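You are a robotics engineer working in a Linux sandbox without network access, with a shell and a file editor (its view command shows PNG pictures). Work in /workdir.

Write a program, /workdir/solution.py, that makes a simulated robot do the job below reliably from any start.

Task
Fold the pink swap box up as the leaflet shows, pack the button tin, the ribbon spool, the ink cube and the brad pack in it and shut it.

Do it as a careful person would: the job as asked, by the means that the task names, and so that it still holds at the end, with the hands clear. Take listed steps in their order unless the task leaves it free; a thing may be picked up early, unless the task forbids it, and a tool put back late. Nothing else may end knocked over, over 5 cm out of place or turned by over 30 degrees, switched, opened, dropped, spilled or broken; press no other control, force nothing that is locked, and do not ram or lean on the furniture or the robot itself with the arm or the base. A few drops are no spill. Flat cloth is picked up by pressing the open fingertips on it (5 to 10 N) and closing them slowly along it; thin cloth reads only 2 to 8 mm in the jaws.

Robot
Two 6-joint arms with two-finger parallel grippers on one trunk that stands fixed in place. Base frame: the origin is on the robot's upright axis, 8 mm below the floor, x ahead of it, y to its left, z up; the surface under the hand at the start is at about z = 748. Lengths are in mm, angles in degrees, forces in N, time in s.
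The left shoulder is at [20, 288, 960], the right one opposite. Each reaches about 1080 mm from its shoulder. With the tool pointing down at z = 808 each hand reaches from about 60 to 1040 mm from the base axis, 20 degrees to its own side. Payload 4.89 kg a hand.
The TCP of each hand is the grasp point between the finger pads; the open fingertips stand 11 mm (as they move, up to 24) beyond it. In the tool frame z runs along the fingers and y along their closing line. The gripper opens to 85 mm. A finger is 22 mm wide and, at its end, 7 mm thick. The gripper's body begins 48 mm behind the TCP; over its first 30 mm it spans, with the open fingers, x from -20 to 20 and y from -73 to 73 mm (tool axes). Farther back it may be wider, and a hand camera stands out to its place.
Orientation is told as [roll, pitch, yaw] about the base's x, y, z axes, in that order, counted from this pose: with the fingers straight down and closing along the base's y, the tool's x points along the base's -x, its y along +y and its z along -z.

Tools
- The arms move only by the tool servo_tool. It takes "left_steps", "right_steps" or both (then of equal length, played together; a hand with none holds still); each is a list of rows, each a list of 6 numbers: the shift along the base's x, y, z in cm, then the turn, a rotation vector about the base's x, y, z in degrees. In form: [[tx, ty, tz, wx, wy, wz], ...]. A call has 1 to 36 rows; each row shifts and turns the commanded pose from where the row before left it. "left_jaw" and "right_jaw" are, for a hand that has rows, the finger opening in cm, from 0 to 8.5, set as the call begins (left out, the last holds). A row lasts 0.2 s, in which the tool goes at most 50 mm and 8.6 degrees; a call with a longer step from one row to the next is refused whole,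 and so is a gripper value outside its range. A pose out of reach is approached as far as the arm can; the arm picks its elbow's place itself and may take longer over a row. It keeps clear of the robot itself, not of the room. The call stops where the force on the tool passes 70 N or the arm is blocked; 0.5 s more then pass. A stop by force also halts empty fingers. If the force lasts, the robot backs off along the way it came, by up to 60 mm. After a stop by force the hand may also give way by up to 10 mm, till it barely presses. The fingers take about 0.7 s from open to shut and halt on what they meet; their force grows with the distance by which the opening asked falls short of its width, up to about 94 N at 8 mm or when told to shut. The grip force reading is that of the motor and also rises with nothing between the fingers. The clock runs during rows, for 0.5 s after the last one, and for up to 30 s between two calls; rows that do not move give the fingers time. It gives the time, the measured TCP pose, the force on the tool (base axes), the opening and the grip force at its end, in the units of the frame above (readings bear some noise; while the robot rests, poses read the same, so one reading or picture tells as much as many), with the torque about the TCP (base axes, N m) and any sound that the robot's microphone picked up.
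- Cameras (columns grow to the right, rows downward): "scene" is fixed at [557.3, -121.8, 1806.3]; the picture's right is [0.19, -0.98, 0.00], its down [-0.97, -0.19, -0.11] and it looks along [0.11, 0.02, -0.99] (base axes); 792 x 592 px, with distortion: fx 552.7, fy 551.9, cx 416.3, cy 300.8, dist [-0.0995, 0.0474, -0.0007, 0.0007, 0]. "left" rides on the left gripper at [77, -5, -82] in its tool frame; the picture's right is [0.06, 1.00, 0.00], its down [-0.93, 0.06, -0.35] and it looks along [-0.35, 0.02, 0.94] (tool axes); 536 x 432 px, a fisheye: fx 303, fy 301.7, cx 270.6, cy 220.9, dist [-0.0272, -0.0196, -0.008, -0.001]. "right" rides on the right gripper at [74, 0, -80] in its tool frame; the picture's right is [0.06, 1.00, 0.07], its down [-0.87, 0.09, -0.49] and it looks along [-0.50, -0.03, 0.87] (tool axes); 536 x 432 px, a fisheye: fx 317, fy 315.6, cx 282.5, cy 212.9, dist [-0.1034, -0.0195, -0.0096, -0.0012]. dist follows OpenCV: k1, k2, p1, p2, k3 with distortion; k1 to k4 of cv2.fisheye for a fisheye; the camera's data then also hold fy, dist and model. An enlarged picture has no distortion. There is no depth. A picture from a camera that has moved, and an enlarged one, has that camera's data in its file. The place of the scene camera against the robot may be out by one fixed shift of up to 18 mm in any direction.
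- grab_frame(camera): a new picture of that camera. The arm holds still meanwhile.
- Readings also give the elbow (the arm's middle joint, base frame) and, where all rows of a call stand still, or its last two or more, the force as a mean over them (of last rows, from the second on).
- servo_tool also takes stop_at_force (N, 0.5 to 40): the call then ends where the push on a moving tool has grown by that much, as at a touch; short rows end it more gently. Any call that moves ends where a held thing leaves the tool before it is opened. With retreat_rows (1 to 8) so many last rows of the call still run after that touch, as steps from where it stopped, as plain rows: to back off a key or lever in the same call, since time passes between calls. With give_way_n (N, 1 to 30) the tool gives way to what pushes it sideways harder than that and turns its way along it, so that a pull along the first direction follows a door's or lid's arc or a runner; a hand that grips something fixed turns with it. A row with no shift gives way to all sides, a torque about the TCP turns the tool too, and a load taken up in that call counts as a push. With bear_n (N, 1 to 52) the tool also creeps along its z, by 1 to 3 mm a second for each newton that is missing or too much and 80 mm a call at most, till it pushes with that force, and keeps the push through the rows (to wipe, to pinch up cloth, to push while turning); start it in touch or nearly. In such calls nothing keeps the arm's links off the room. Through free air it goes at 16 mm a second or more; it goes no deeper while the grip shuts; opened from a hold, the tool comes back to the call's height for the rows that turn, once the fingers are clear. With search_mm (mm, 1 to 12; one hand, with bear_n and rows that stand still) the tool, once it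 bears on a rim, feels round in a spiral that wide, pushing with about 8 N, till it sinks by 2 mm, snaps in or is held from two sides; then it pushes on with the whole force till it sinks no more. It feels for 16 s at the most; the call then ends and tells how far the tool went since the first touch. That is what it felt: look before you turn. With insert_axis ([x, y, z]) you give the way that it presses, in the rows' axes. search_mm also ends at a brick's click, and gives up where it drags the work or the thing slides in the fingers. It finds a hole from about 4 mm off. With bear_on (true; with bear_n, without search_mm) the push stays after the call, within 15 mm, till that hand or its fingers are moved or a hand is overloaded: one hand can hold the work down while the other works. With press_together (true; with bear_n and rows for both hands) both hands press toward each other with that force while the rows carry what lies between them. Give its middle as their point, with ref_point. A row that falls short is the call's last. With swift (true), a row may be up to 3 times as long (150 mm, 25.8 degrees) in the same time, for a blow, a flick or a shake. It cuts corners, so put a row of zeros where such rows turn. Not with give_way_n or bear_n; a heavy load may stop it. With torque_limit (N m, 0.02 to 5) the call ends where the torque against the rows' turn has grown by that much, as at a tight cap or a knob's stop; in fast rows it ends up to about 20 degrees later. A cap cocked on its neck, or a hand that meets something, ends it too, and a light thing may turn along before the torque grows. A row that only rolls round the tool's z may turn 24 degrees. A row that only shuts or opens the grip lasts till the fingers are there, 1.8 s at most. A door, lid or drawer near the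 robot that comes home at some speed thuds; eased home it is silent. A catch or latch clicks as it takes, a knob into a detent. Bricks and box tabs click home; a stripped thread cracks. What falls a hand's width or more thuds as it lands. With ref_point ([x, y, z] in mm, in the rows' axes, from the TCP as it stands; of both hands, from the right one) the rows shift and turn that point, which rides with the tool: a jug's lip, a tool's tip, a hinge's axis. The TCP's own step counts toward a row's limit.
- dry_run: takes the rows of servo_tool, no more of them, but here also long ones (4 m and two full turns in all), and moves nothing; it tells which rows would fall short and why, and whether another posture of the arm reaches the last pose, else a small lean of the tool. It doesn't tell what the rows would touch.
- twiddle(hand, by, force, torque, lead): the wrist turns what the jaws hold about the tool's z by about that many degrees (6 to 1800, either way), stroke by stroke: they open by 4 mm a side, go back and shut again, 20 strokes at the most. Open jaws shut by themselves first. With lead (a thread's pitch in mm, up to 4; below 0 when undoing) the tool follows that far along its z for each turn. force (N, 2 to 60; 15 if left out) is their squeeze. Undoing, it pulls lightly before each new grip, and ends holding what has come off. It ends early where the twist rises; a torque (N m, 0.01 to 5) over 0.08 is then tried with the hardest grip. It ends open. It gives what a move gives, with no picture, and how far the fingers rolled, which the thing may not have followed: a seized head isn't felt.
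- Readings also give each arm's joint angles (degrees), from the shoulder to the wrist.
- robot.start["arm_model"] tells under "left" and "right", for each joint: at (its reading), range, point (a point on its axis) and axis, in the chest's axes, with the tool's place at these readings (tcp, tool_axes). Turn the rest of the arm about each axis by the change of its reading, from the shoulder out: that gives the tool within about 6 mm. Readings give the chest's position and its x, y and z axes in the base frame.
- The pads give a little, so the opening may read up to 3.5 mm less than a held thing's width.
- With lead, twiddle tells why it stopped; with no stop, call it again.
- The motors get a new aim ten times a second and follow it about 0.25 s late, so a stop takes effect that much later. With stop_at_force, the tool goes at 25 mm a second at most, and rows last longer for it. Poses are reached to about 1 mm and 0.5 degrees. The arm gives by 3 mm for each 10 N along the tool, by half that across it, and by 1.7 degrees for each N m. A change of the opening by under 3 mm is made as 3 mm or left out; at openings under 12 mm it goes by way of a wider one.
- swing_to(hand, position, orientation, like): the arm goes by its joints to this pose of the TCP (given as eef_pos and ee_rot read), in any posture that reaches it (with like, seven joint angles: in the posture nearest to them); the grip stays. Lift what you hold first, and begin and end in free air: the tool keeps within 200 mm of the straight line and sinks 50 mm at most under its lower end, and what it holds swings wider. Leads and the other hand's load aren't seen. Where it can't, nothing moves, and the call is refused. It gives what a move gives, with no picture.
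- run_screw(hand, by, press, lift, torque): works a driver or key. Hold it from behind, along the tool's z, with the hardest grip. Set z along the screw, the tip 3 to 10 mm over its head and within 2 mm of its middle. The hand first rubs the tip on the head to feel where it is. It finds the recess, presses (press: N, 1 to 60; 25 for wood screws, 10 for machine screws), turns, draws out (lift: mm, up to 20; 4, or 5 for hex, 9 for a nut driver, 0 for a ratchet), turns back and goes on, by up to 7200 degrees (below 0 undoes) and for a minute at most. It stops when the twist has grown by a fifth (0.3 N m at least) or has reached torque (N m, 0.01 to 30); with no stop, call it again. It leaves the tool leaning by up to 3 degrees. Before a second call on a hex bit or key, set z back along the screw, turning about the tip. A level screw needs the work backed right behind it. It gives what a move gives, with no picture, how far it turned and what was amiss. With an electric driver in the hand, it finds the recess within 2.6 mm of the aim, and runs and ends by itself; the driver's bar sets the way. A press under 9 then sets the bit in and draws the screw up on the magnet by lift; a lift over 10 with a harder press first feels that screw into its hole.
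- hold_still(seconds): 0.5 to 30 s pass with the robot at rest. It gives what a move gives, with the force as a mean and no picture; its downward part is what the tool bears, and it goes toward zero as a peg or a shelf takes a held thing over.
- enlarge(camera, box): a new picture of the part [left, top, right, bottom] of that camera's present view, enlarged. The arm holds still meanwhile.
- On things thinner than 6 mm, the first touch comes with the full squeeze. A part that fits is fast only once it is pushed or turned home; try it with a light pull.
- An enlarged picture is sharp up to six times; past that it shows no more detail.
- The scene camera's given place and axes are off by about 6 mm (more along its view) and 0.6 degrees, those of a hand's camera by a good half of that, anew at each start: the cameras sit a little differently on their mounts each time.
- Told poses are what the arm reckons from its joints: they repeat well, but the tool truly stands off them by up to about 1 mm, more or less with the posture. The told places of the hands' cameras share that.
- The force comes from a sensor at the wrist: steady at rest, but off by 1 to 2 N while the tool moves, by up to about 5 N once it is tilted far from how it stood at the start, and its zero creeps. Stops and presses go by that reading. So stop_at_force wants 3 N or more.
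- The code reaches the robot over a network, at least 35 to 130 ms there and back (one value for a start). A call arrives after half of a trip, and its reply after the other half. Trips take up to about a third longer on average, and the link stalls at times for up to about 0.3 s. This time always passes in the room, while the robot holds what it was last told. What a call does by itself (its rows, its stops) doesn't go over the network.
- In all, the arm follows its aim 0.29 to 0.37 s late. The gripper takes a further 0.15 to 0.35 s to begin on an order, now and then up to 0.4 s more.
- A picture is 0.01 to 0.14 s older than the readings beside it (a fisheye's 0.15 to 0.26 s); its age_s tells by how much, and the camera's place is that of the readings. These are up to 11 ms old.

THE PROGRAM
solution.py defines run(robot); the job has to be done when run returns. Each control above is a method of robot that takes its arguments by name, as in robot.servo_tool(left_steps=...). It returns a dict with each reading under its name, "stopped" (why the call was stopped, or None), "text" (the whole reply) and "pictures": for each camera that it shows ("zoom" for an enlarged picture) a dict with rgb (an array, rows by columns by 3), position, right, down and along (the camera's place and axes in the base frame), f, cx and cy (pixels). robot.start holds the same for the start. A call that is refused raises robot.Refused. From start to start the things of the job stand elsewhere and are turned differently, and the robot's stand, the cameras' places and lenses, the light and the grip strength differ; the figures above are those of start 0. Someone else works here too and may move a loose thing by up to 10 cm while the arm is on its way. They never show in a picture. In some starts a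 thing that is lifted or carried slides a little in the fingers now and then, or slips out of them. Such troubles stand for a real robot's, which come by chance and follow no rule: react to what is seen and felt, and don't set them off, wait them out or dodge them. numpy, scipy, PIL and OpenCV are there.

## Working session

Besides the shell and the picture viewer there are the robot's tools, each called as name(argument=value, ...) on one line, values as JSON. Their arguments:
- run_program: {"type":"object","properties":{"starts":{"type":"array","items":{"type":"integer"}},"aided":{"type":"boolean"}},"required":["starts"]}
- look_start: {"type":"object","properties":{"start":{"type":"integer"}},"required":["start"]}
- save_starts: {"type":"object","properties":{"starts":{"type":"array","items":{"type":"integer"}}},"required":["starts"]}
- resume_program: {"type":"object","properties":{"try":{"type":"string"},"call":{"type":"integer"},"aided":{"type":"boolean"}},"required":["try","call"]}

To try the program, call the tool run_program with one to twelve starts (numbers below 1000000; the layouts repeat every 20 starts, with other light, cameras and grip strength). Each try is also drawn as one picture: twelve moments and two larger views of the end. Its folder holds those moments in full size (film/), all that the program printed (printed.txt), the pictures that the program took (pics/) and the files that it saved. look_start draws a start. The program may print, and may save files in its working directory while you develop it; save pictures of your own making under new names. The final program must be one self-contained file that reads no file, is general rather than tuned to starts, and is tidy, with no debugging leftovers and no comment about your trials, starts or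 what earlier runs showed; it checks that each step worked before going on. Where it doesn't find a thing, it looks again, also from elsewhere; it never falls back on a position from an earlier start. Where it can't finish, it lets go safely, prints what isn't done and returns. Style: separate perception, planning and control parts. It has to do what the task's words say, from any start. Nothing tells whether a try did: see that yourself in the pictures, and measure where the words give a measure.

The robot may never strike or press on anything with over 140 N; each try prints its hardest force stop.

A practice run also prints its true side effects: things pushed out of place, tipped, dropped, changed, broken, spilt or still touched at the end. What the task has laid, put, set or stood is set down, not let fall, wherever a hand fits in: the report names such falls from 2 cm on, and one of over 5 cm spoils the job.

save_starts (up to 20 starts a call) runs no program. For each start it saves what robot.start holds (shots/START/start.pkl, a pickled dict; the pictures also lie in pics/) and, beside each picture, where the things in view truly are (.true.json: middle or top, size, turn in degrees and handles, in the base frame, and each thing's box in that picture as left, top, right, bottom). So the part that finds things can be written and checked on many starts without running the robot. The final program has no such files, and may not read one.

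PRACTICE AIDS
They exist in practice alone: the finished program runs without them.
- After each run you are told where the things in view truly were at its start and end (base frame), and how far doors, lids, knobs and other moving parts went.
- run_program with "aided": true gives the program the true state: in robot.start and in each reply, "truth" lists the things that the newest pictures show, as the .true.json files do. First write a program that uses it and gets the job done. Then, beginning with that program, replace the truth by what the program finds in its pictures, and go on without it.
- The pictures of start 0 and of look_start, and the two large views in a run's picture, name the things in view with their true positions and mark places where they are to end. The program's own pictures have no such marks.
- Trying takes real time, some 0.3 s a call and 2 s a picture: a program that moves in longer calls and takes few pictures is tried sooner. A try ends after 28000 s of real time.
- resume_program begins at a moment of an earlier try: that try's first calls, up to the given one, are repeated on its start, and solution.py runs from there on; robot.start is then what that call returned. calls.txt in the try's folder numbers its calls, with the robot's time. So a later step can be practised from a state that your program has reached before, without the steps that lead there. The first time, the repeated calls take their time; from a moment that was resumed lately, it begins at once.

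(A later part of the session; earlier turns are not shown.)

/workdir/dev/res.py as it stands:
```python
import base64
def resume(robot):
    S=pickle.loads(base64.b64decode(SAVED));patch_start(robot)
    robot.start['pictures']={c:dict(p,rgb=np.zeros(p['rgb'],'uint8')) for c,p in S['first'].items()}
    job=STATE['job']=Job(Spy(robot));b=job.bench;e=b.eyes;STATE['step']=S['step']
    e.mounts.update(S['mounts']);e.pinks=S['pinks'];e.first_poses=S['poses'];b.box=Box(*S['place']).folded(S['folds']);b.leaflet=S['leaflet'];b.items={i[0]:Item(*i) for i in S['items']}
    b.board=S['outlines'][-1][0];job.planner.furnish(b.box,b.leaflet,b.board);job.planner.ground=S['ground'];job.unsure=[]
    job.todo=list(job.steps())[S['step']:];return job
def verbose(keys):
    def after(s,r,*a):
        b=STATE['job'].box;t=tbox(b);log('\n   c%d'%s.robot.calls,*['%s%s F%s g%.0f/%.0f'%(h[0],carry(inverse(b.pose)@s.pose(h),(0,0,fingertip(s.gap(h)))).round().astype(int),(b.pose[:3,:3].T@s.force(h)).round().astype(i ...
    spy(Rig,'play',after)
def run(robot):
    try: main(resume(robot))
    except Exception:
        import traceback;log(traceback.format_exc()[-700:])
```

```bash
cd /workdir && cat src/40_* src/50_* src/55_*
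```

```text
# ======================================================================================
# Planning: which hand does what, and in which posture
# ======================================================================================

Stage = namedtuple("Stage", "score worker route hold")
AMPLE = 40.0
HOVER = 100.0


def flipped(route):
    return {name: leg._replace(poses=[pose @ turn(Z, 180) for pose in leg.poses])
            for name, leg in route.items()}


def corrected(route, correction):
    return {name: leg._replace(poses=[correction @ pose for pose in leg.poses])
            for name, leg in route.items()}


def either_way(routes):
    return [variant for route in routes for variant in (route, flipped(route))]


def hover(hold):
    return behind(above(hold, 15), HOVER)


def poses_of(route):
    return np.array([pose for leg in route.values() for pose in leg.poses])


def apart(centres, radii, others, other_radii):
    """For each set of balls (sets x balls x 3), its distance from the other balls."""
    gaps = np.full(len(centres), np.inf)
    for radius in np.unique(other_radii):
        tree = cKDTree(others[..., other_radii == radius, :].reshape(-1, 3))
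        near = tree.query(centres, distance_upper_bound=radius + radii.max() + 2 * AMPLE)[0]
        gaps = np.minimum(gaps, (near - radii - radius).reshape(len(centres), -1).min(axis=1))
    return gaps


def comfort(*margins):
    """One score from several margins: mainly the worst, which is below 0 if the plan fails."""
    margins = np.array(np.broadcast_arrays(*margins), float)
    return np.minimum(margins.min(axis=0), AMPLE) + 0.05 * (np.minimum(margins, 2 * AMPLE) - 2 * AMPLE).mean(axis=0)


def stagger(arms, tracks):
    """The clearance between two moving arms, and by how many rows the right should lag for it."""
    (left, radii), (right, _) = (arms[hand].balls(tracks[hand], 60.0) for hand in HANDS)
    gaps = np.array([apart(right, radii, balls, radii) for balls in left])
    rows = np.arange(-len(right), len(left) + len(right))

    def clearance(lag):
        passing = gaps[np.clip(rows, 0, len(left) - 1), np.clip(rows - lag, 0, len(right) - 1)]
        return min(passing.min(), 30) - abs(lag) / 10

    return max((clearance(lag), lag) for lag in range(-len(right), len(left) + 1))


class Planner:
    def __init__(self, arms):
        self.arms, self.outlines, self.ground = arms, [], np.zeros((0, 2))
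        self.obstacles = cKDTree(np.zeros((0, 3)))

    def furnish(self, box, leaflet, board=None):
        """Take note of the leaflet, which leans back from its foot, and of the loaded board.

        The table is known to reach at least round all that lies on it.
        """
        foot = np.pad(along_outline(leaflet, 12.0), ((0, 0), (0, 1)))
        slope = Z + 0.45 * unit(foot.mean(axis=0))
        points = [foot + height * slope for height in range(0, 300, 12)]
        self.outlines = [(leaflet, 35.0)]
        if board is not None:
            points.append(np.pad(along_outline(board, 12.0), ((0, 0), (0, 1))) + 15 * Z)
            self.outlines.append((board, 0.0))
            self.ground = hull(np.vstack([self.ground, leaflet, board, box.points()[:, :2]]))
        self.obstacles = cKDTree(np.vstack(points) + box.place[2] * Z)

    def park(self, hand, table, aside=210.0):
        """A pose near the trunk, out of the scene camera's way."""
        return shift(400, aside * self.arms[hand].mirror[1], table + 310) @ tilt(15, 180) @ DOWN

    def home(self, hand, place, back=190.0, height=295.0):
        """A pose above everything on the table from which the hand's camera looks at a place."""
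        arm = self.arms[hand]
        way = arm.shoulder[:2] - place[:2]
        back = max(back, np.linalg.norm(way) - 780)
        return (shift(*place[:3]) @ turn(Z, atan2(way[1], way[0])) @ shift(back, -50 * arm.mirror[1], height)
                @ tilt(15) @ turn(Z, 180) @ DOWN)

    def nearest(self, place):
        return min(HANDS, key=lambda hand: np.linalg.norm(self.arms[hand].shoulder - place[:3]))

    def overhead(self, hand, place, yaw, height=230.0):
        """An upright pose over a place; at yaw 0 the camera is on the shoulder's side."""
        way = place[:2] - self.arms[hand].shoulder[:2]
        return shift(*place[:3]) @ shift(z=height) @ turn(Z, atan2(way[1], way[0]) + yaw) @ DOWN

    def room(self, centres, radii, table):
        """How far each set of balls keeps from the obstacles and, but for the fingers, the table."""
        things = self.obstacles.query(centres, distance_upper_bound=200)[0] - radii
        height = (centres[..., 2] - radii - table)[..., 6:]
        return np.minimum(2 * things.reshape(len(centres), -1).min(axis=1),
                          4 * height.reshape(len(centres), -1).min(axis=1))

    def judge(self, hand, route, table):
        """A route's margins to the arm's limits and to the room, and the balls that it sweeps."""
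        arm, poses = self.arms[hand], poses_of(route)
        parts = [arm.balls(leg.poses, leg.gap) for leg in route.values()]
        centres, radii = np.vstack([centres for centres, _ in parts]), parts[0][1]
        return 2 * arm.ease(poses), self.room(centres[None], radii, table)[0], centres, radii

    def pair(self, box, routes, holds, keep_off, workers=HANDS):
        """The best way for one hand to run one of the routes while the other takes one of the holds."""
        best = Stage(-np.inf, None, None, None)
        paths = np.stack([hover(holds), (hover(holds) + holds) / 2, holds], axis=1)
        card = cKDTree(keep_off)
        for worker in workers:
            arm = self.arms[OTHER[worker]]
            centres, radii = arm.balls(paths, 0.0)
            ease, room = 2 * arm.ease(paths), self.room(centres, radii, box.place[2])
            free = 3 * (card.query(centres[:, :, :13], distance_upper_bound=90)[0] - radii[:13]).min(axis=(1, 2))
            usable = np.argsort(-comfort(ease, room, free))[:400]
            for route in routes:
                reach, space, swept, sizes = self.judge(worker, route, box.place[2])
                if min(reach, space) < best.score:
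                    continue
                gaps = apart(centres[usable, -1], radii, swept, sizes)
                gaps = np.minimum(gaps, apart(centres[usable, :2], radii, swept[[0, 1, -1]], sizes))
                scores = comfort(reach, space, ease[usable], room[usable], free[usable], gaps)
                scores -= 20 * (1 + holds[usable, 2, 2])
                if scores.max() > best.score + 2:
                    stage = Stage(scores.max(), worker, route, holds[usable[scores.argmax()]])
                    stage = stage._replace(score=min(stage.score, 10 + self.crossing(box, stage)))
                    best = max(best, stage, key=lambda option: option.score)
        return best

    def crossing(self, box, stage):
        """The clearance between the arms on their ways from their lookouts to a stage and back."""
        clearances = []
        for pose in poses_of(stage.route)[[0, -1]]:
            goals = {stage.worker: pose, OTHER[stage.worker]: hover(stage.hold)}
            tracks = {hand: [self.home(hand, box.place)] for hand in HANDS}
            for hand, track in tracks.items():
                track += self.arms[hand].glide(track[0], goals[hand], 7)
            clearances.append(stagger(self.arms, tracks)[0])
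        return min(clearances)

    def beside(self, box, routes, worker, other):
        """The best of the routes for one hand while the other stands at a given pose."""
        centres, radii = self.arms[OTHER[worker]].balls([other], 0.0)
        stages = []
        for route in routes:
            reach, space, swept, sizes = self.judge(worker, route, box.place[2])
            score = comfort(reach, space, apart(centres, radii, swept, sizes)[0])
            stages.append(Stage(score, worker, route, None))
        return max(stages, key=lambda stage: stage.score)

    def passage(self, box, hand, goal, other):
        """The margin of a hand's way in to a goal, past the box and the other hand."""
        arm = self.arms[hand]
        centres, radii = arm.balls(arm.glide(self.home(hand, box.place, 330), goal, 12), 30.0)
        card = (cKDTree(box.points()).query(centres)[0] - radii).min()
        return 15 + 2 * min(card, apart(*self.arms[OTHER[hand]].balls([other], 0.0), centres, radii)[0])

    def spin(self, box, hand, pose, move, rate):
        """The turn of the held box that suits the next work best; rate(box, pose) yields its margins."""
        best = -np.inf, 0
        for yaw in sorted(range(-300, 301, 15), key=abs):
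            leg, cost = spin_leg(box, pose, yaw, move), abs(yaw) / 40
            reach, score, _, _ = self.judge(hand, {"spin": leg}, box.place[2])
            if reach <= 0 or AMPLE - cost <= best[0]:
                continue
            for margin in rate(box.moved(*move[:2], yaw), leg.poses[-1]):
                score = min(score, margin)
                if score - cost <= best[0]:
                    break
            best = max(best, (score - cost, yaw))
        return best[1]

    def card_room(self, box):
        """The margin by which the open box keeps off the leaflet and from over the supplies."""
        points = box.raised_points()
        return min(2 * (self.obstacles.query(points)[0].min() - 8), outside(self.outlines[-1][0], points).min() - 25)

    def roomier(self, box, edges=(), choices=(), radius=125.0):
        """The shift of the box that leaves room round it and at some panels' edges.

        It also brings one route out of each of the choices within a hand's reach.
        """
        moves = level_grid(np.zeros(3), 210, 15).reshape(-1, 3)
        moves = moves[(outside(self.ground, box.place[:3] + moves) < -60) | ~moves.any(axis=1)]
        zones = np.vstack([carry(box.hinge(name), circle(1.0) * (25, 50, 0) + (PANELS[name].length + 8) * X)
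                           for name in edges] + [carry(box.pose, circle(radius))])
        card, places = box.points()[::2], box.place[:3] + moves
        margins = [(-outside(self.ground, places) - 45) / 2]
        for outline, keep in self.outlines:
            margins.append(2 * (outside(outline, zones + moves[:, None]).min(axis=1) - keep))
            now = min(outside(outline, card).min(), 12.0)
            passing = [outside(outline, card + part * moves[:, None]).min(axis=1) for part in (0.2, 0.4, 0.7, 1.0)]
            margins.append(AMPLE + 10 * np.minimum(np.min(passing, axis=0) - now + 1, 0))
        strain = 0.0
        for arm in self.arms.values():
            far = np.linalg.norm((places - arm.shoulder)[:, :2], axis=1)
            near = np.linalg.norm((zones + moves[:, None] - arm.shoulder)[..., :2], axis=-1).min(axis=1)
            strain += np.maximum(far - 780, 0) + np.maximum(390 - near, 0)
        shifts = np.array([shift(*move) for move in moves])[:, None]
        for routes in choices:
            margins.append(np.max([1.5 * arm.ease(shifts @ poses_of(route))
                                   for route in either_way(routes) for arm in self.arms.values()], axis=0))
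        return moves[np.argmax(comfort(*margins) - strain / 3 - np.linalg.norm(moves, axis=1) / 8 - 4 * moves.any(axis=1))]

    def fetch(self, box, item, others):
        """The best way to carry a supply into the box, low over whatever lies between."""
        things = np.vstack([box.raised_points()] + [item_points(other) for other in others])
        near, plan = cKDTree(things), cKDTree(things[:, :2])
        width, best = SUPPLIES[item.name].width, Stage(-np.inf, None, None, None)
        fingers = [(x, side * (width / 2 + y), 12) for x in (-8, 0, 8) for y in (10, 15) for side in (-1, 1)]
        for (take, put), hand in itertools.product(grips(box, item), HANDS):
            cost = 150 * (1 + take[2, 2]) + 6 * (hand != self.nearest(item.place))
            if AMPLE - cost <= best.score or self.arms[hand].ease([[take], [put]]).min() < 0:
                continue
            way = [take] + self.arms[hand].glide(take, put, int(np.linalg.norm((put - take)[:3, 3]) / 25) + 3)
            under = plan.query_ball_point([pose[:2, 3] for pose in way], 80.0)
            way = [above(pose, (things[k, 2] - item.place[2]).max(initial=10) + 10 + take[2, 3] - pose[2, 3])
                   for pose, k in zip(way, under)]
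            high = shift(*(50 * unit(self.arms[hand].shoulder - take[:3, 3]) + 80 * Z))
            route = {"near": Leg([high @ behind(take, HOVER), behind(take, HOVER)], OPEN),
                     "take": Leg([behind(take, 30), take], width + 18),
                     "carry": Leg(way, width),
                     "put": Leg([above(put, 14), above(put, -5)], width),
                     "leave": Leg([behind(put, 20), behind(put, HOVER), high @ behind(put, HOVER)], width)}
            reach, space, swept, sizes = self.judge(hand, route, box.place[2])
            body = 3 * (near.query(swept[:, 6:], distance_upper_bound=120)[0] - sizes[6:]).min()
            gap = 4 * (near.query(carry(take, fingers))[0].min() - 5)
            parked = self.arms[OTHER[hand]].balls([self.park(OTHER[hand], box.place[2], 480)], OPEN)
            score = comfort(reach, space, body, gap, apart(*parked, swept, sizes)[0]) - cost - np.linalg.norm(difference(take, put)[1]) / 40
            if score > best.score:
                best = Stage(score, hand, route, None)
        return best


# ======================================================================================
# Control: the robot
# ======================================================================================

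class Rig:
    """Moves the hands through poses and keeps the newest readings."""

    ROWS = 36
    GIVE = 0.4

    def __init__(self, robot):
        self.robot, self.now, self.heard = robot, robot.start, ""
        self.arms = {hand: Arm(hand, robot.start) for hand in HANDS}
        self.aims = {hand: self.pose(hand) for hand in HANDS}

    def pose(self, hand):
        pose = shift(*self.now[hand + "_eef_pos"])
        pose[:3, :3] = Rotation.from_euler("xyz", self.now[hand + "_ee_rot"], degrees=True).as_matrix()
        return pose @ DOWN

    def force(self, hand):
        return np.array(self.now[hand + "_ft_force"], float)

    def gap(self, hand):
        return float(self.now[hand + "_opening"])

    def balls(self):
        parts = [self.arms[hand].balls(self.pose(hand), self.gap(hand)) for hand in HANDS]
        return np.vstack([centres for centres, _ in parts]), np.hstack([radii for _, radii in parts])

    def note(self, reply):
        self.now = reply
        self.heard += "".join(line for line in reply["text"].splitlines() if "heard" in line)

    def wait(self, seconds):
        self.note(self.robot.hold_still(seconds=seconds))

    def play(self, tracks, jaws=None, **options):
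        """Run one row for each pose."""
        jaws = {hand + "_jaw": gap / 10 for hand, gap in (jaws or {}).items()}
        count = max(map(len, tracks.values()))
        tracks = {hand: track + track[-1:] * (count - len(track)) for hand, track in tracks.items()}
        done = 0
        while done < count:
            part = {hand: [self.aims[hand]] + track[done:done + self.ROWS]
                    for hand, track in tracks.items()}
            rows = {hand + "_steps": [[*(move / 10).tolist(), *spin.tolist()]
                                      for move, spin in map(difference, poses, poses[1:])]
                    for hand, poses in part.items()}
            self.note(self.robot.servo_tool(**rows, **jaws, **options))
            stopped, short = self.now["stopped"], "out of reach" in self.now["text"]
            if stopped or short:
                return self.recover(stopped, {hand: track[done:] for hand, track in tracks.items()})
            self.aims.update({hand: poses[-1] for hand, poses in part.items()})
            done += self.ROWS

    def recover(self, stopped, tracks):
        """A call also ends when a panel slips off the fingers; then the rest of it is still run."""
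        rest = {hand: [self.aims[hand]] for hand in HANDS}
        for hand in HANDS:
            load = self.force(hand) * (np.linalg.norm(self.force(hand)) > 8)
            self.aims[hand] = shift(*(-self.GIVE * load)) @ self.pose(hand)
        if "left the tool" not in self.now["text"]:
            raise Blocked(stopped or "a pose was out of reach")
        row = re.search(r"stopped in row (\d+)", self.now["text"])
        for hand, track in tracks.items():
            rest[hand] = track[min(int(row[1]) if row else self.ROWS, len(track)) - 1:]
        self.move(rest)

    def move(self, paths, jaws=None, stride=45.0, swing=8.0):
        """Lead each hand through its poses, by at most stride mm and swing degrees a row."""
        tracks = {}
        for hand, path in paths.items():
            tracks[hand] = []
            for start, end in zip([self.aims[hand], *path], path):
                move, spin = difference(start, end)
                count = int(max(np.linalg.norm(move) / stride, np.linalg.norm(spin) / swing)) + 1
                for k in np.arange(1, count + 1) / count:
                    pose = turn(spin, k) @ start
                    pose[:3, 3] = start[:3, 3] + k * move
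                    tracks[hand].append(pose)
        self.play(tracks, jaws)

    def travel(self, goals, jaws=None, swift=True):
        """Go through free air, then take the measured poses as the commanded ones."""
        stride, swing = (70.0, 16.0) if swift else (40.0, 7.0)
        tracks = {}
        for hand, goal in goals.items():
            way = [self.aims[hand]] + self.arms[hand].glide(self.aims[hand], goal, 12)
            longest = np.linalg.norm(list(map(difference, way, way[1:])), axis=-1).max(axis=0)
            count = int(12 * (longest / (stride, swing)).max()) + 1
            tracks[hand] = self.arms[hand].glide(self.aims[hand], goal, count) + [goal]
        if len(tracks) == 2:
            _, lag = stagger(self.arms, {hand: [self.aims[hand]] + tracks[hand] for hand in HANDS})
            tracks = {hand: [self.aims[hand]] * delay + tracks[hand] for hand, delay in zip(HANDS, (-lag, lag))}
        self.play(tracks, jaws, **({"swift": True} if swift else {}))
        for hand in goals:
            self.aims[hand] = self.pose(hand)

    def jaws(self, hand, gap, rows=2):
        self.play({hand: [self.aims[hand]] * rows}, {hand: gap})

    def feel(self, hand, way, unloaded, push):
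        """Inch along a way till the hand pushes about as hard as wanted; gives the shift made."""
        start = self.aims[hand]
        for _ in range(2):
            missing = push - (unloaded - self.force(hand)) @ way
            if abs(missing) > 1.5:
                self.move({hand: [shift(*(way * np.clip(0.6 * missing, -2, 2))) @ self.aims[hand]] * 2})
        if (unloaded - self.force(hand)) @ way < 1.0:
            self.move({hand: [start]})
        return (self.aims[hand] - start)[:3, 3]

    def follow(self, hand, route, *names):
        """Run the named legs of a route, or all of them."""
        offset = np.zeros(3)
        for leg in (route[name] for name in names or route):
            start, unloaded = self.aims[hand], self.force(hand)
            poses = [shift(*offset) @ pose for pose in leg.poses]
            self.move({hand: poses}, {hand: leg.gap}, leg.stride, leg.swing)
            if leg.push:
                offset += self.feel(hand, unit((poses[-1] - start)[:3, 3]), unloaded, leg.push)
            if leg.dwell:
                self.wait(leg.dwell)

    def press(self, hand, pose, depth):
        """Come down on something and bear on it by the arm's own springiness."""
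        unloaded = self.force(hand)
        self.move({hand: [above(pose, height) for height in (8, 3, -2, -depth / 2, -depth, -depth)]}, {hand: 0.0})
        if not 0.5 * depth < (self.force(hand) - unloaded)[2] < 3 * depth + 20:
            raise Blocked("the holding hand did not meet the card where it was seen")

    def lower(self, hand, pose, force):
        """Go slowly toward a pose; tells whether a touch ended the move."""
        try:
            self.play({hand: [pose]}, stop_at_force=force)
        except Blocked:
            return True
        return False

    def holding(self, hand):
        return self.now[hand + "_grasp_force"] > 8.0

    def grip(self, hand, width):
        """Narrow the jaws step by step, so that they squeeze no harder than they need to."""
        for gap in np.arange(width + 1.5, width - 9, -3.1):
            self.jaws(hand, gap, 3)
            if self.holding(hand):
                return
        raise Blocked("the fingers closed on nothing")

    def withdraw(self, height):
        """Let go of any card and lift both hands to a height."""
        for hand in HANDS:
            if self.aims[hand][2, 3] < height:
                self.jaws(hand, min(self.gap(hand) + 10, OPEN))
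                clear = behind(self.aims[hand], 30)
                with contextlib.suppress(Blocked):
                    self.move({hand: [clear, above(clear, max(height - clear[2, 3], 0))]}, stride=25.0)


class Eyes:
    """Takes pictures, and keeps what has been learnt of each camera's mount and colour cast."""

    def __init__(self, rig):
        self.rig, pictures = rig, rig.now["pictures"]
        self.mounts = {camera: np.zeros(6) for camera in pictures}
        self.pinks = {camera: np.array([0.3, 0.05], np.float32) for camera in pictures}
        self.first = {camera: self.view(camera, picture) for camera, picture in pictures.items()}
        self.first_poses = {hand: rig.pose(hand) for hand in HANDS}

    def view(self, camera, picture):
        view = View(camera, picture, self.rig.balls(), self.mounts)
        view.tell_pink(self.pinks[camera])
        return view

    def grab(self, camera, points=None):
        """A new picture, enlarged round the points if any are given and they are in sight."""
        if points is not None:
            first = self.first[camera]
            if camera in HANDS:
                points = carry(self.first_poses[camera] @ inverse(self.rig.pose(camera)), points)
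            pixels = np.clip(first.project(points), 0, first.clear.shape[::-1]).astype(int)
            if np.ptp(pixels, axis=0).min() > 60:
                box = [*pixels.min(axis=0).tolist(), *pixels.max(axis=0).tolist()]
                return self.view(camera, self.rig.robot.enlarge(camera=camera, box=box)["pictures"]["zoom"])
        return self.view(camera, self.rig.robot.grab_frame(camera=camera)["pictures"][camera])

    def learn_pink(self, box, views):
        points = box.points()
        for camera in self.pinks:
            own = [view for view in views if view.camera == camera]
            samples = np.vstack([view.sample(view.chroma, points)[view.shows(points)] for view in own])
            if len(samples) > 50:
                self.pinks[camera] = np.median(samples, axis=0)
            for view in own:
                view.tell_pink(self.pinks[camera])
```

```bash
cd /workdir && cat src/60_*; cat mk.sh rs.sh p.sh mock.sh; ls dev
```

```text
# ======================================================================================
# The job
# ======================================================================================

WORK_AREA = 650.0, 0.0, 745.0
TRIES = 5
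ANY_FOLD = range(0, 126, 2)
FRONT_AT_REST = {"front wall": 50.0, "wall top": 38.0}
LID_SCAN = {"back wall": range(0, 94, 3), "lid": range(-2, 100, 3)}


class Bench:
    """What is known of the things on the table, kept up to date by looking."""

    def __init__(self, rig, planner):
        self.rig, self.planner, self.eyes = rig, planner, Eyes(rig)
        self.box, self.leaflet, self.items = Box(*WORK_AREA, 0.0), None, {}

    @property
    def table(self):
        return self.box.place[2]

    def go(self, goals):
        self.rig.travel(goals, dict.fromkeys(goals, OPEN))

    def park(self, aside=210.0):
        self.go({hand: self.planner.park(hand, self.table, aside) for hand in HANDS})

    def find_blank(self):
        views = list(self.eyes.first.values())
        for aside in (210.0, 480.0, None):
            box = search_box(self.box, [view for view in views if view.camera == "scene"], 450, range(0, 360, 4))
            self.eyes.learn_pink(box, views)
            box = BoxFit(box, views, height=10, mounts=self.eyes.mounts).run((20, 14, 8, 5, 3))
            if agreement(box, views) > SURE:
                self.box = box
                return
            if aside:
                self.eyes.mounts.update({camera: np.zeros(6) for camera in self.eyes.mounts})
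                self.park(aside)
                views = [self.eyes.grab(camera) for camera in self.eyes.mounts]
        raise Trouble("the flat box is not to be seen")

    def calibrate(self):
        """Learn how the cameras sit, from views of the blank with one hand turned both ways."""
        hand, views = self.planner.nearest(self.box.place), []
        for _ in range(3):
            views = self.look()
            for yaw in (-85, 85):
                self.go({hand: self.planner.overhead(hand, self.box.place, yaw),
                         OTHER[hand]: self.planner.home(OTHER[hand], self.box.place, 330)})
                views.append(self.eyes.grab(hand))
            self.eyes.learn_pink(self.box, views)
            before = dict(self.eyes.mounts)
            box = BoxFit(self.box, views, height=0.3, mounts=before).run((14, 8, 5, 3, 3))
            if min(agreement(box, [view]) for view in views) > SURE:
                self.box = box
                return
            self.eyes.mounts.update(before)
        raise Trouble("the cameras do not agree on where the box is")

    def look(self, *scans, hands=HANDS, back=190.0):
        """Measure the box anew, from farther off if the first pictures do not show it."""
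        for farther, margin in ((0, 45.0), (90, 150.0), (200, 200.0)):
            self.go({hand: self.planner.home(hand, self.box.place, back + farther, 295 + farther / 3)
                     for hand in hands})
            around = (self.box.points()[::5, None] + circle(margin)).reshape(-1, 3)
            views = [self.eyes.grab(camera, around) for camera in ("scene", *hands)]
            found = track_box(self.box, views, scans)
            if found:
                self.box = found
                return views
        raise Trouble("the box is not to be seen")

    def glance(self, hands):
        """A last look from where the hands are; gives the small correction that it calls for."""
        views = [self.eyes.grab(hand) for hand in hands]
        bent = [name for name, fold in self.box.folds.items() if abs(fold) > 10]
        found = BoxFit(self.box, views, bent).run((5, 3))
        if agreement(found, views) < 0.4 or np.abs(found.place - self.box.place).max() > 5:
            raise Blocked("the box is no longer where it was")
        return found.pose @ inverse(self.box.pose)

    def spot(self, name, view, centre, half):
        """Look for a supply about a place, and note where it is."""
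        level = CARD if self.in_box(centre) else BOARD
        item = find_item(view, name, np.array([*centre[:2], self.table + level]), half)
        if item:
            self.items[name] = item
        return item

    def in_box(self, place):
        return bool(on_panel("base", carry(inverse(self.box.pose), place[:3])))

    def survey(self):
        """Find the leaflet and all supplies, with the arms in various places if need be."""
        self.leaflet, self.items = None, {}
        for aside in (210.0, 480.0, 340.0):
            self.park(aside)
            for camera in ("scene", *HANDS):
                view = self.eyes.grab(camera)
                if self.leaflet is None and camera == "scene":
                    self.leaflet, scene = find_leaflet(view, self.box), view
                for name in reversed(SUPPLIES):
                    near = [item.place for item in self.items.values()]
                    if name not in self.items and not (near and self.spot(name, view, np.mean(near, axis=0), 190)):
                        self.spot(name, view, self.box.place, 600)
                if self.leaflet is not None and len(self.items) == len(SUPPLIES):
                    return scene
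        raise Trouble("the leaflet or one of the supplies is not to be seen")


class Job:
    def __init__(self, robot):
        self.rig = Rig(robot)
        self.planner = Planner(self.rig.arms)
        self.bench = Bench(self.rig, self.planner)
        self.unsure = []

    @property
    def box(self):
        return self.bench.box

    def expect(self, folds):
        self.bench.box = self.box.folded(folds)

    def steps(self):
        """Each step with its name; a step is given its count of earlier tries and tells if it is done."""
        yield "find the box", self.get_ready
        for side in SIDES:
            yield f"raise the {side}", functools.partial(self.raise_side, side)
        for ear in EARS:
            yield f"fold in the {ear}", functools.partial(self.fold_ear, ear)
        for side in SIDES:
            yield f"square the {side}", functools.partial(self.square_side, side)
        yield "raise the front wall", self.raise_front
        yield "lock the front wall over the ears", self.lock_front
        yield "raise the back wall", self.raise_back
        yield "fold the lid's wings and flap", self.shape_lid
        for name in SUPPLIES:
            yield f"pack the {name}", functools.partial(self.pack, name)
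        yield "shut the box", self.shut

    def attempt(self, step):
        reason = "it did not come out right"
        for tries in range(TRIES):
            try:
                if step(tries):
                    return
            except Blocked as hitch:
                reason = str(hitch)
                self.rig.withdraw(self.bench.table + 200)
                self.bench.look(*self.unsure)
        raise Trouble(reason)

    # ---- moves that several steps share

    def drag(self, move):
        """Slide the box by a fingertip on its base, which also tells the table's height."""
        hand = self.planner.nearest(self.box.place)
        spot = carry(self.box.pose, (0, 20, CARD))
        pose = self.planner.overhead(hand, spot, 0, fingertip(0))
        self.rig.travel({hand: above(pose, HOVER), OTHER[hand]: self.planner.home(OTHER[hand], spot, 330)},
                        {hand: 0.0})
        self.rig.press(hand, pose, 8.0)
        height = self.rig.pose(hand)[2, 3] - fingertip(0) - CARD
        self.rig.move({hand: [shift(*move) @ self.rig.aims[hand]]}, stride=10.0)
        self.rig.move({hand: [above(self.rig.aims[hand], 12), above(self.rig.aims[hand], HOVER)]})
        self.bench.box = self.box.moved(*move[:2])
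        return height

    def make_room(self, edges, *choices):
        move = self.planner.roomier(self.box, edges, choices)
        if move.any():
            self.drag(move)
            self.bench.look()

    def take_places(self, routes, holds, keep_off, depth=14.0):
        """One hand pins the box down while the other comes to the start of the best route."""
        stage = self.planner.pair(self.box, either_way(routes), holds, keep_off)
        if stage.score < -12:
            raise Blocked("the arms have no room for it")
        worker, holder, first = stage.worker, OTHER[stage.worker], next(iter(stage.route.values()))
        self.rig.travel({worker: first.poses[0], holder: hover(stage.hold)},
                        {worker: first.gap, holder: 0.0})
        correction = self.bench.glance(HANDS)
        stage = stage._replace(route=corrected(stage.route, correction), hold=correction @ stage.hold)
        self.rig.press(holder, stage.hold, depth)
        return stage

    def release(self, stage):
        self.rig.move({OTHER[stage.worker]: [above(stage.hold, 8), hover(stage.hold)]})

    def work(self, routes, *passing):
        """Run one of the routes on the pinned box, whose panels pass through the given folds."""
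        keep_off = np.vstack([self.box.folded(folds).raised_points() for folds in ({}, *passing)])
        stage = self.take_places(routes, base_holds(self.box), keep_off)
        self.rig.follow(stage.worker, stage.route)
        self.release(stage)
        return stage.worker

    def check(self, folds):
        self.expect(folds)
        self.bench.look(*self.unsure)
        return self.box.folds

    # ---- the steps

    def get_ready(self, tries):
        self.bench.find_blank()
        scene = self.bench.survey()
        self.bench.look()
        self.box.place[2] = self.drag(np.zeros(3))
        self.bench.calibrate()
        board = find_board(scene, self.box, self.bench.items.values())
        self.planner.furnish(self.box, self.bench.leaflet, board)
        return True

    def raise_side(self, side, tries):
        self.unsure = [{side: ANY_FOLD}] + [{name: range(-60, 40, 2)} for name in family([side])[1:]]
        again = self.box.folds[side] > 60
        flat = [name for name in SIDES if self.box.folds[name] < 60]
        self.make_room(flat, *(side_routes(self.box, name, 167, 0.0) for name in flat))
        self.work(side_routes(self.box, side, 167 + 3 * again, 6.0 + 4 * again), {side: 90}, {side: 160})
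        return self.check({side: 93.0})[side] > 88

    def fold_ear(self, ear, tries):
        self.unsure = [{ear: ANY_FOLD}]
        bend = 150 + 8 * (self.box.folds[ear] > 60)
        self.work(ear_routes(self.box, ear, bend), *({ear: fold} for fold in (90, 120, 150)))
        return self.check({ear: 86.0})[ear] >= 80

    def square_side(self, side, tries):
        self.unsure = []
        if self.box.folds[side] < 89:
            self.work(side_routes(self.box, side, 99, 3.0))
            self.check({side: 90.0})
        return self.box.folds[side] > 86.5

    def raise_front(self, tries):
        self.unsure = [{"front wall": range(0, 96, 4), "wall top": range(0, 96, 4)}]
        self.make_room(["inner wall"], front_raise_routes(self.box), front_lock_routes(self.box.folded(FRONT_AT_REST)))
        self.work(front_raise_routes(self.box), {"front wall": 90}, {"front wall": 90, "wall top": 80})
        return self.check(FRONT_AT_REST)["front wall"] > 35

    def lock_front(self, tries):
        self.unsure = [{"front wall": range(42, 96, 4), "wall top": (range(36, 90, 12)),
                        "inner wall": range(0, 100, 8)}]
        self.work(front_lock_routes(self.box), *(dict(zip(FRONT, (90, 90, fold))) for fold in (0, 45)))
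        locked = dict.fromkeys(FRONT, 90.0)
        if self.check(locked)["front wall"] < 84 or ("click" not in self.rig.heard and tries < 2):
            return False
        self.expect(locked)
        return True

    def raise_back(self, tries):
        self.unsure = [{"back wall": range(0, 64, 2), "lid": range(-4, 40, 2)}]
        self.make_room(["flap"], back_routes(self.box))
        self.work(back_routes(self.box), {"back wall": 85, "lid": 15})
        self.check({"back wall": 34.0, "lid": 2.0})
        return self.box.reach("flap")[1] > 90

    def spin(self, hand, rate):
        pose, move = self.rig.aims[hand], self.planner.roomier(self.box, radius=170.0)
        yaw = self.planner.spin(self.box, hand, pose, move, rate)
        self.rig.follow(hand, {"spin": spin_leg(self.box, pose, yaw, move)})
        self.bench.box = self.box.moved(*move[:2], yaw)

    def shape_lid(self, tries):
        """One hand holds the lid upright and turns the box so that the other can get at each wing."""
        self.unsure = [LID_SCAN] + [{name: ANY_FOLD} for name in (*WINGS, "flap")]
        if self.box.folds["flap"] < 40:
            hand = self.work(lid_routes(self.box), UPRIGHT)
            if self.rig.gap(hand) < 1.0:
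                raise Blocked("the fingers missed the lid")
            self.bench.box = self.box.moved(*(-9 * self.box.pose[:2, 1]))
            self.expect({"back wall": 80.0, "lid": 10.0})
            self.bench.go({OTHER[hand]: self.planner.home(OTHER[hand], self.box.place, 330)})
            for wing in WINGS:
                self.fold_wing(hand, wing)
            self.fold_flap(hand)
        return self.check(LID_AT_REST)["flap"] >= 40

    def fold_wing(self, hand, wing):
        worker = OTHER[hand]

        def stage(box, pose, bend=163):
            return self.planner.beside(box, either_way(wing_routes(box, wing, bend)), worker, pose)

        def rate(box, pose):
            best = stage(box, pose)
            yield best.score
            yield self.planner.passage(box, worker, best.route["near"].poses[0], pose)

        for bend in (163, 168, 171):
            if self.box.folds[wing] > 87:
                return
            self.spin(hand, rate)
            route = stage(self.box, self.rig.aims[hand], bend).route
            self.rig.travel({worker: route["near"].poses[0]}, {worker: 0.0})
            self.rig.follow(worker, route)
            self.expect({wing: 91.0})
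            self.bench.look({wing: ANY_FOLD}, hands=[worker], back=330)
        if self.box.folds[wing] < 80:
            raise Blocked(f"the {wing} does not stay folded")

    def fold_flap(self, hand):
        def stage(box, pose):
            return self.planner.pair(box, [flap_bend_route(box, pose)], base_holds(box), box.raised_points(), [hand])

        def rate(box, pose):
            rest = box.folded(LID_AT_REST)
            yield self.planner.card_room(rest)
            best = stage(box, pose)
            yield best.score
            yield self.planner.passage(box, OTHER[hand], hover(best.hold), pose)
            yield self.planner.pair(rest, either_way(shut_routes(rest)), wall_holds(rest), np.zeros((0, 3))).score

        self.spin(hand, rate)
        self.bench.look(hands=[OTHER[hand]], back=330)
        best = stage(self.box, self.rig.aims[hand])
        self.rig.travel({OTHER[hand]: hover(best.hold)}, {OTHER[hand]: 0.0})
        self.rig.press(OTHER[hand], best.hold, 14.0)
        self.rig.follow(hand, best.route)
        self.release(best)

    def pack(self, name, tries):
        self.unsure = []
        self.planner.furnish(self.box, self.bench.leaflet)
        if tries:
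            self.bench.survey()
        hand, route = self.hover_over(name)
        self.rig.move({hand: route["take"].poses[:1] * 2}, {hand: route["take"].gap})
        if self.rig.lower(hand, route["take"].poses[1], 6.0):
            raise Blocked(f"the fingers met something on their way down to the {name}")
        self.rig.grip(hand, SUPPLIES[name].width)
        self.rig.move({hand: route["carry"].poses})
        if not self.rig.holding(hand):
            raise Blocked(f"the {name} slipped out of the fingers")
        self.rig.move({hand: route["put"].poses[:1]}, stride=20.0)
        self.rig.lower(hand, route["put"].poses[1], 4.0)
        self.rig.jaws(hand, self.rig.gap(hand) + 8, 3)
        self.rig.move({hand: route["leave"].poses})
        self.rig.jaws(hand, OPEN)
        slot = route["put"].poses[1][:3, 3]
        return self.bench.spot(name, self.bench.eyes.grab(hand), slot, 25) is not None

    def hover_over(self, name):
        """Bring a hand over a supply and look again, till it is seen to lie still."""
        for _ in range(4):
            item = self.bench.items[name]
            others = [other for other in self.bench.items.values() if other is not item]
            score, hand, route, _ = self.planner.fetch(self.box, item, others)
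            if score < -25:
                raise Blocked(f"no hand can get at the {name}")
            self.bench.go({hand: route["near"].poses[0],
                           OTHER[hand]: self.planner.park(OTHER[hand], self.bench.table, 480)})
            self.rig.move({hand: route["near"].poses[1:] * 2})
            seen = self.bench.spot(name, self.bench.eyes.grab(hand), item.place, 140)
            if seen is None:
                raise Blocked(f"the {name} is no longer where it was")
            period = 90 if SUPPLIES[name].width == SUPPLIES[name].length else 180
            twist = (seen.yaw - item.yaw + period / 2) % period - period / 2
            if np.linalg.norm(seen.place - item.place) < 10 and abs(twist) < 12:
                correction = shift(*seen.place) @ turn(Z, twist) @ shift(*-item.place)
                route["carry"].poses[0] = correction @ route["carry"].poses[0]
                return hand, {**route, **corrected({"take": route["take"]}, correction)}
        raise Blocked(f"the {name} does not lie still")

    def shut(self, tries):
        self.unsure = [LID_SCAN]
        self.bench.look()
        stage = self.take_places(shut_routes(self.box), wall_holds(self.box), np.zeros((0, 3)), 5.0)
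        lid, tuck = stage.route, tuck_route(self.box, stage.hold)
        worker, helper = stage.worker, OTHER[stage.worker]
        self.rig.follow(worker, lid, "near", "swing")
        self.rig.follow(helper, tuck, "near", "bend")
        self.rig.play({worker: lid["enter"].poses, helper: tuck["enter"].poses})
        self.rig.follow(helper, tuck, "away")
        self.rig.follow(worker, lid, "down")
        if self.rig.force(worker)[2] > 15:
            raise Blocked("the lid does not go in")
        self.rig.follow(helper, tuck, "press")
        self.rig.follow(worker, lid, "leave")
        self.rig.follow(helper, tuck, "leave")
        folds = self.check({"back wall": 88.0, "lid": 94.0})
        return folds["back wall"] > 80 and folds["back wall"] + folds["lid"] > 176


def run(robot):
    job = Job(robot)
    steps_left = list(job.steps())
    try:
        while steps_left:
            job.attempt(steps_left[0][1])
            steps_left.pop(0)
        print("The box is folded, packed and shut.")
    except (Trouble, Blocked, robot.Refused) as trouble:
        job.rig.withdraw(job.bench.table + 250)
        print(f"Stopped: {trouble}. Not done: " + "; ".join(name for name, _ in steps_left) + ".")
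#!/bin/bash
# mk.sh            -> clean solution ; mk.sh dev [FIX] [UNTIL] -> with logging
cd /workdir; cat src/*.py > solution.py
if [ "$1" = dev ]; then cat dev/aid.py dev/wrap.py >> solution.py; echo "FIX=${2:-0};UNTIL='$3'" >> solution.py; fi
python3 -m py_compile solution.py
#!/bin/bash
# rs.sh statefile FIX < main
cd /workdir; ./mk.sh dev ${2:-0}; echo "SAVED='$(base64 -w0 runs/$1.pkl)'" >> solution.py; cat dev/res.py - >> solution.py; python3 -m py_compile solution.py
#!/bin/bash
d=$(ls -d /workdir/runs/*_start$1 | sort -V | tail -1); echo $d; grep -v '^ *$' $d/log.txt | sed 's/  */ /g;s/\[ /[/g' | cut -c1-400
#!/bin/bash
export OMP_NUM_THREADS=1 OPENBLAS_NUM_THREADS=1; cd /workdir
echo ${@:-$(seq 0 19)} | xargs -n1 -P2 python3 dev/mock2.py 2>&1 | sort -n
aid.py
blank.png
ed.py
exp.py
lay.py
layouts.png
leaf.png
lib0.py
m.png
main1.py
mock.py
mock2.py
mont.py
off.py
ops0.py
ops1.py
r.png
rect0.py
res.py
scenes0.png
scenes12.png
scenes18.png
scenes6.png
scenesB.png
tr.py
wrap.py
x_tuck.py
```

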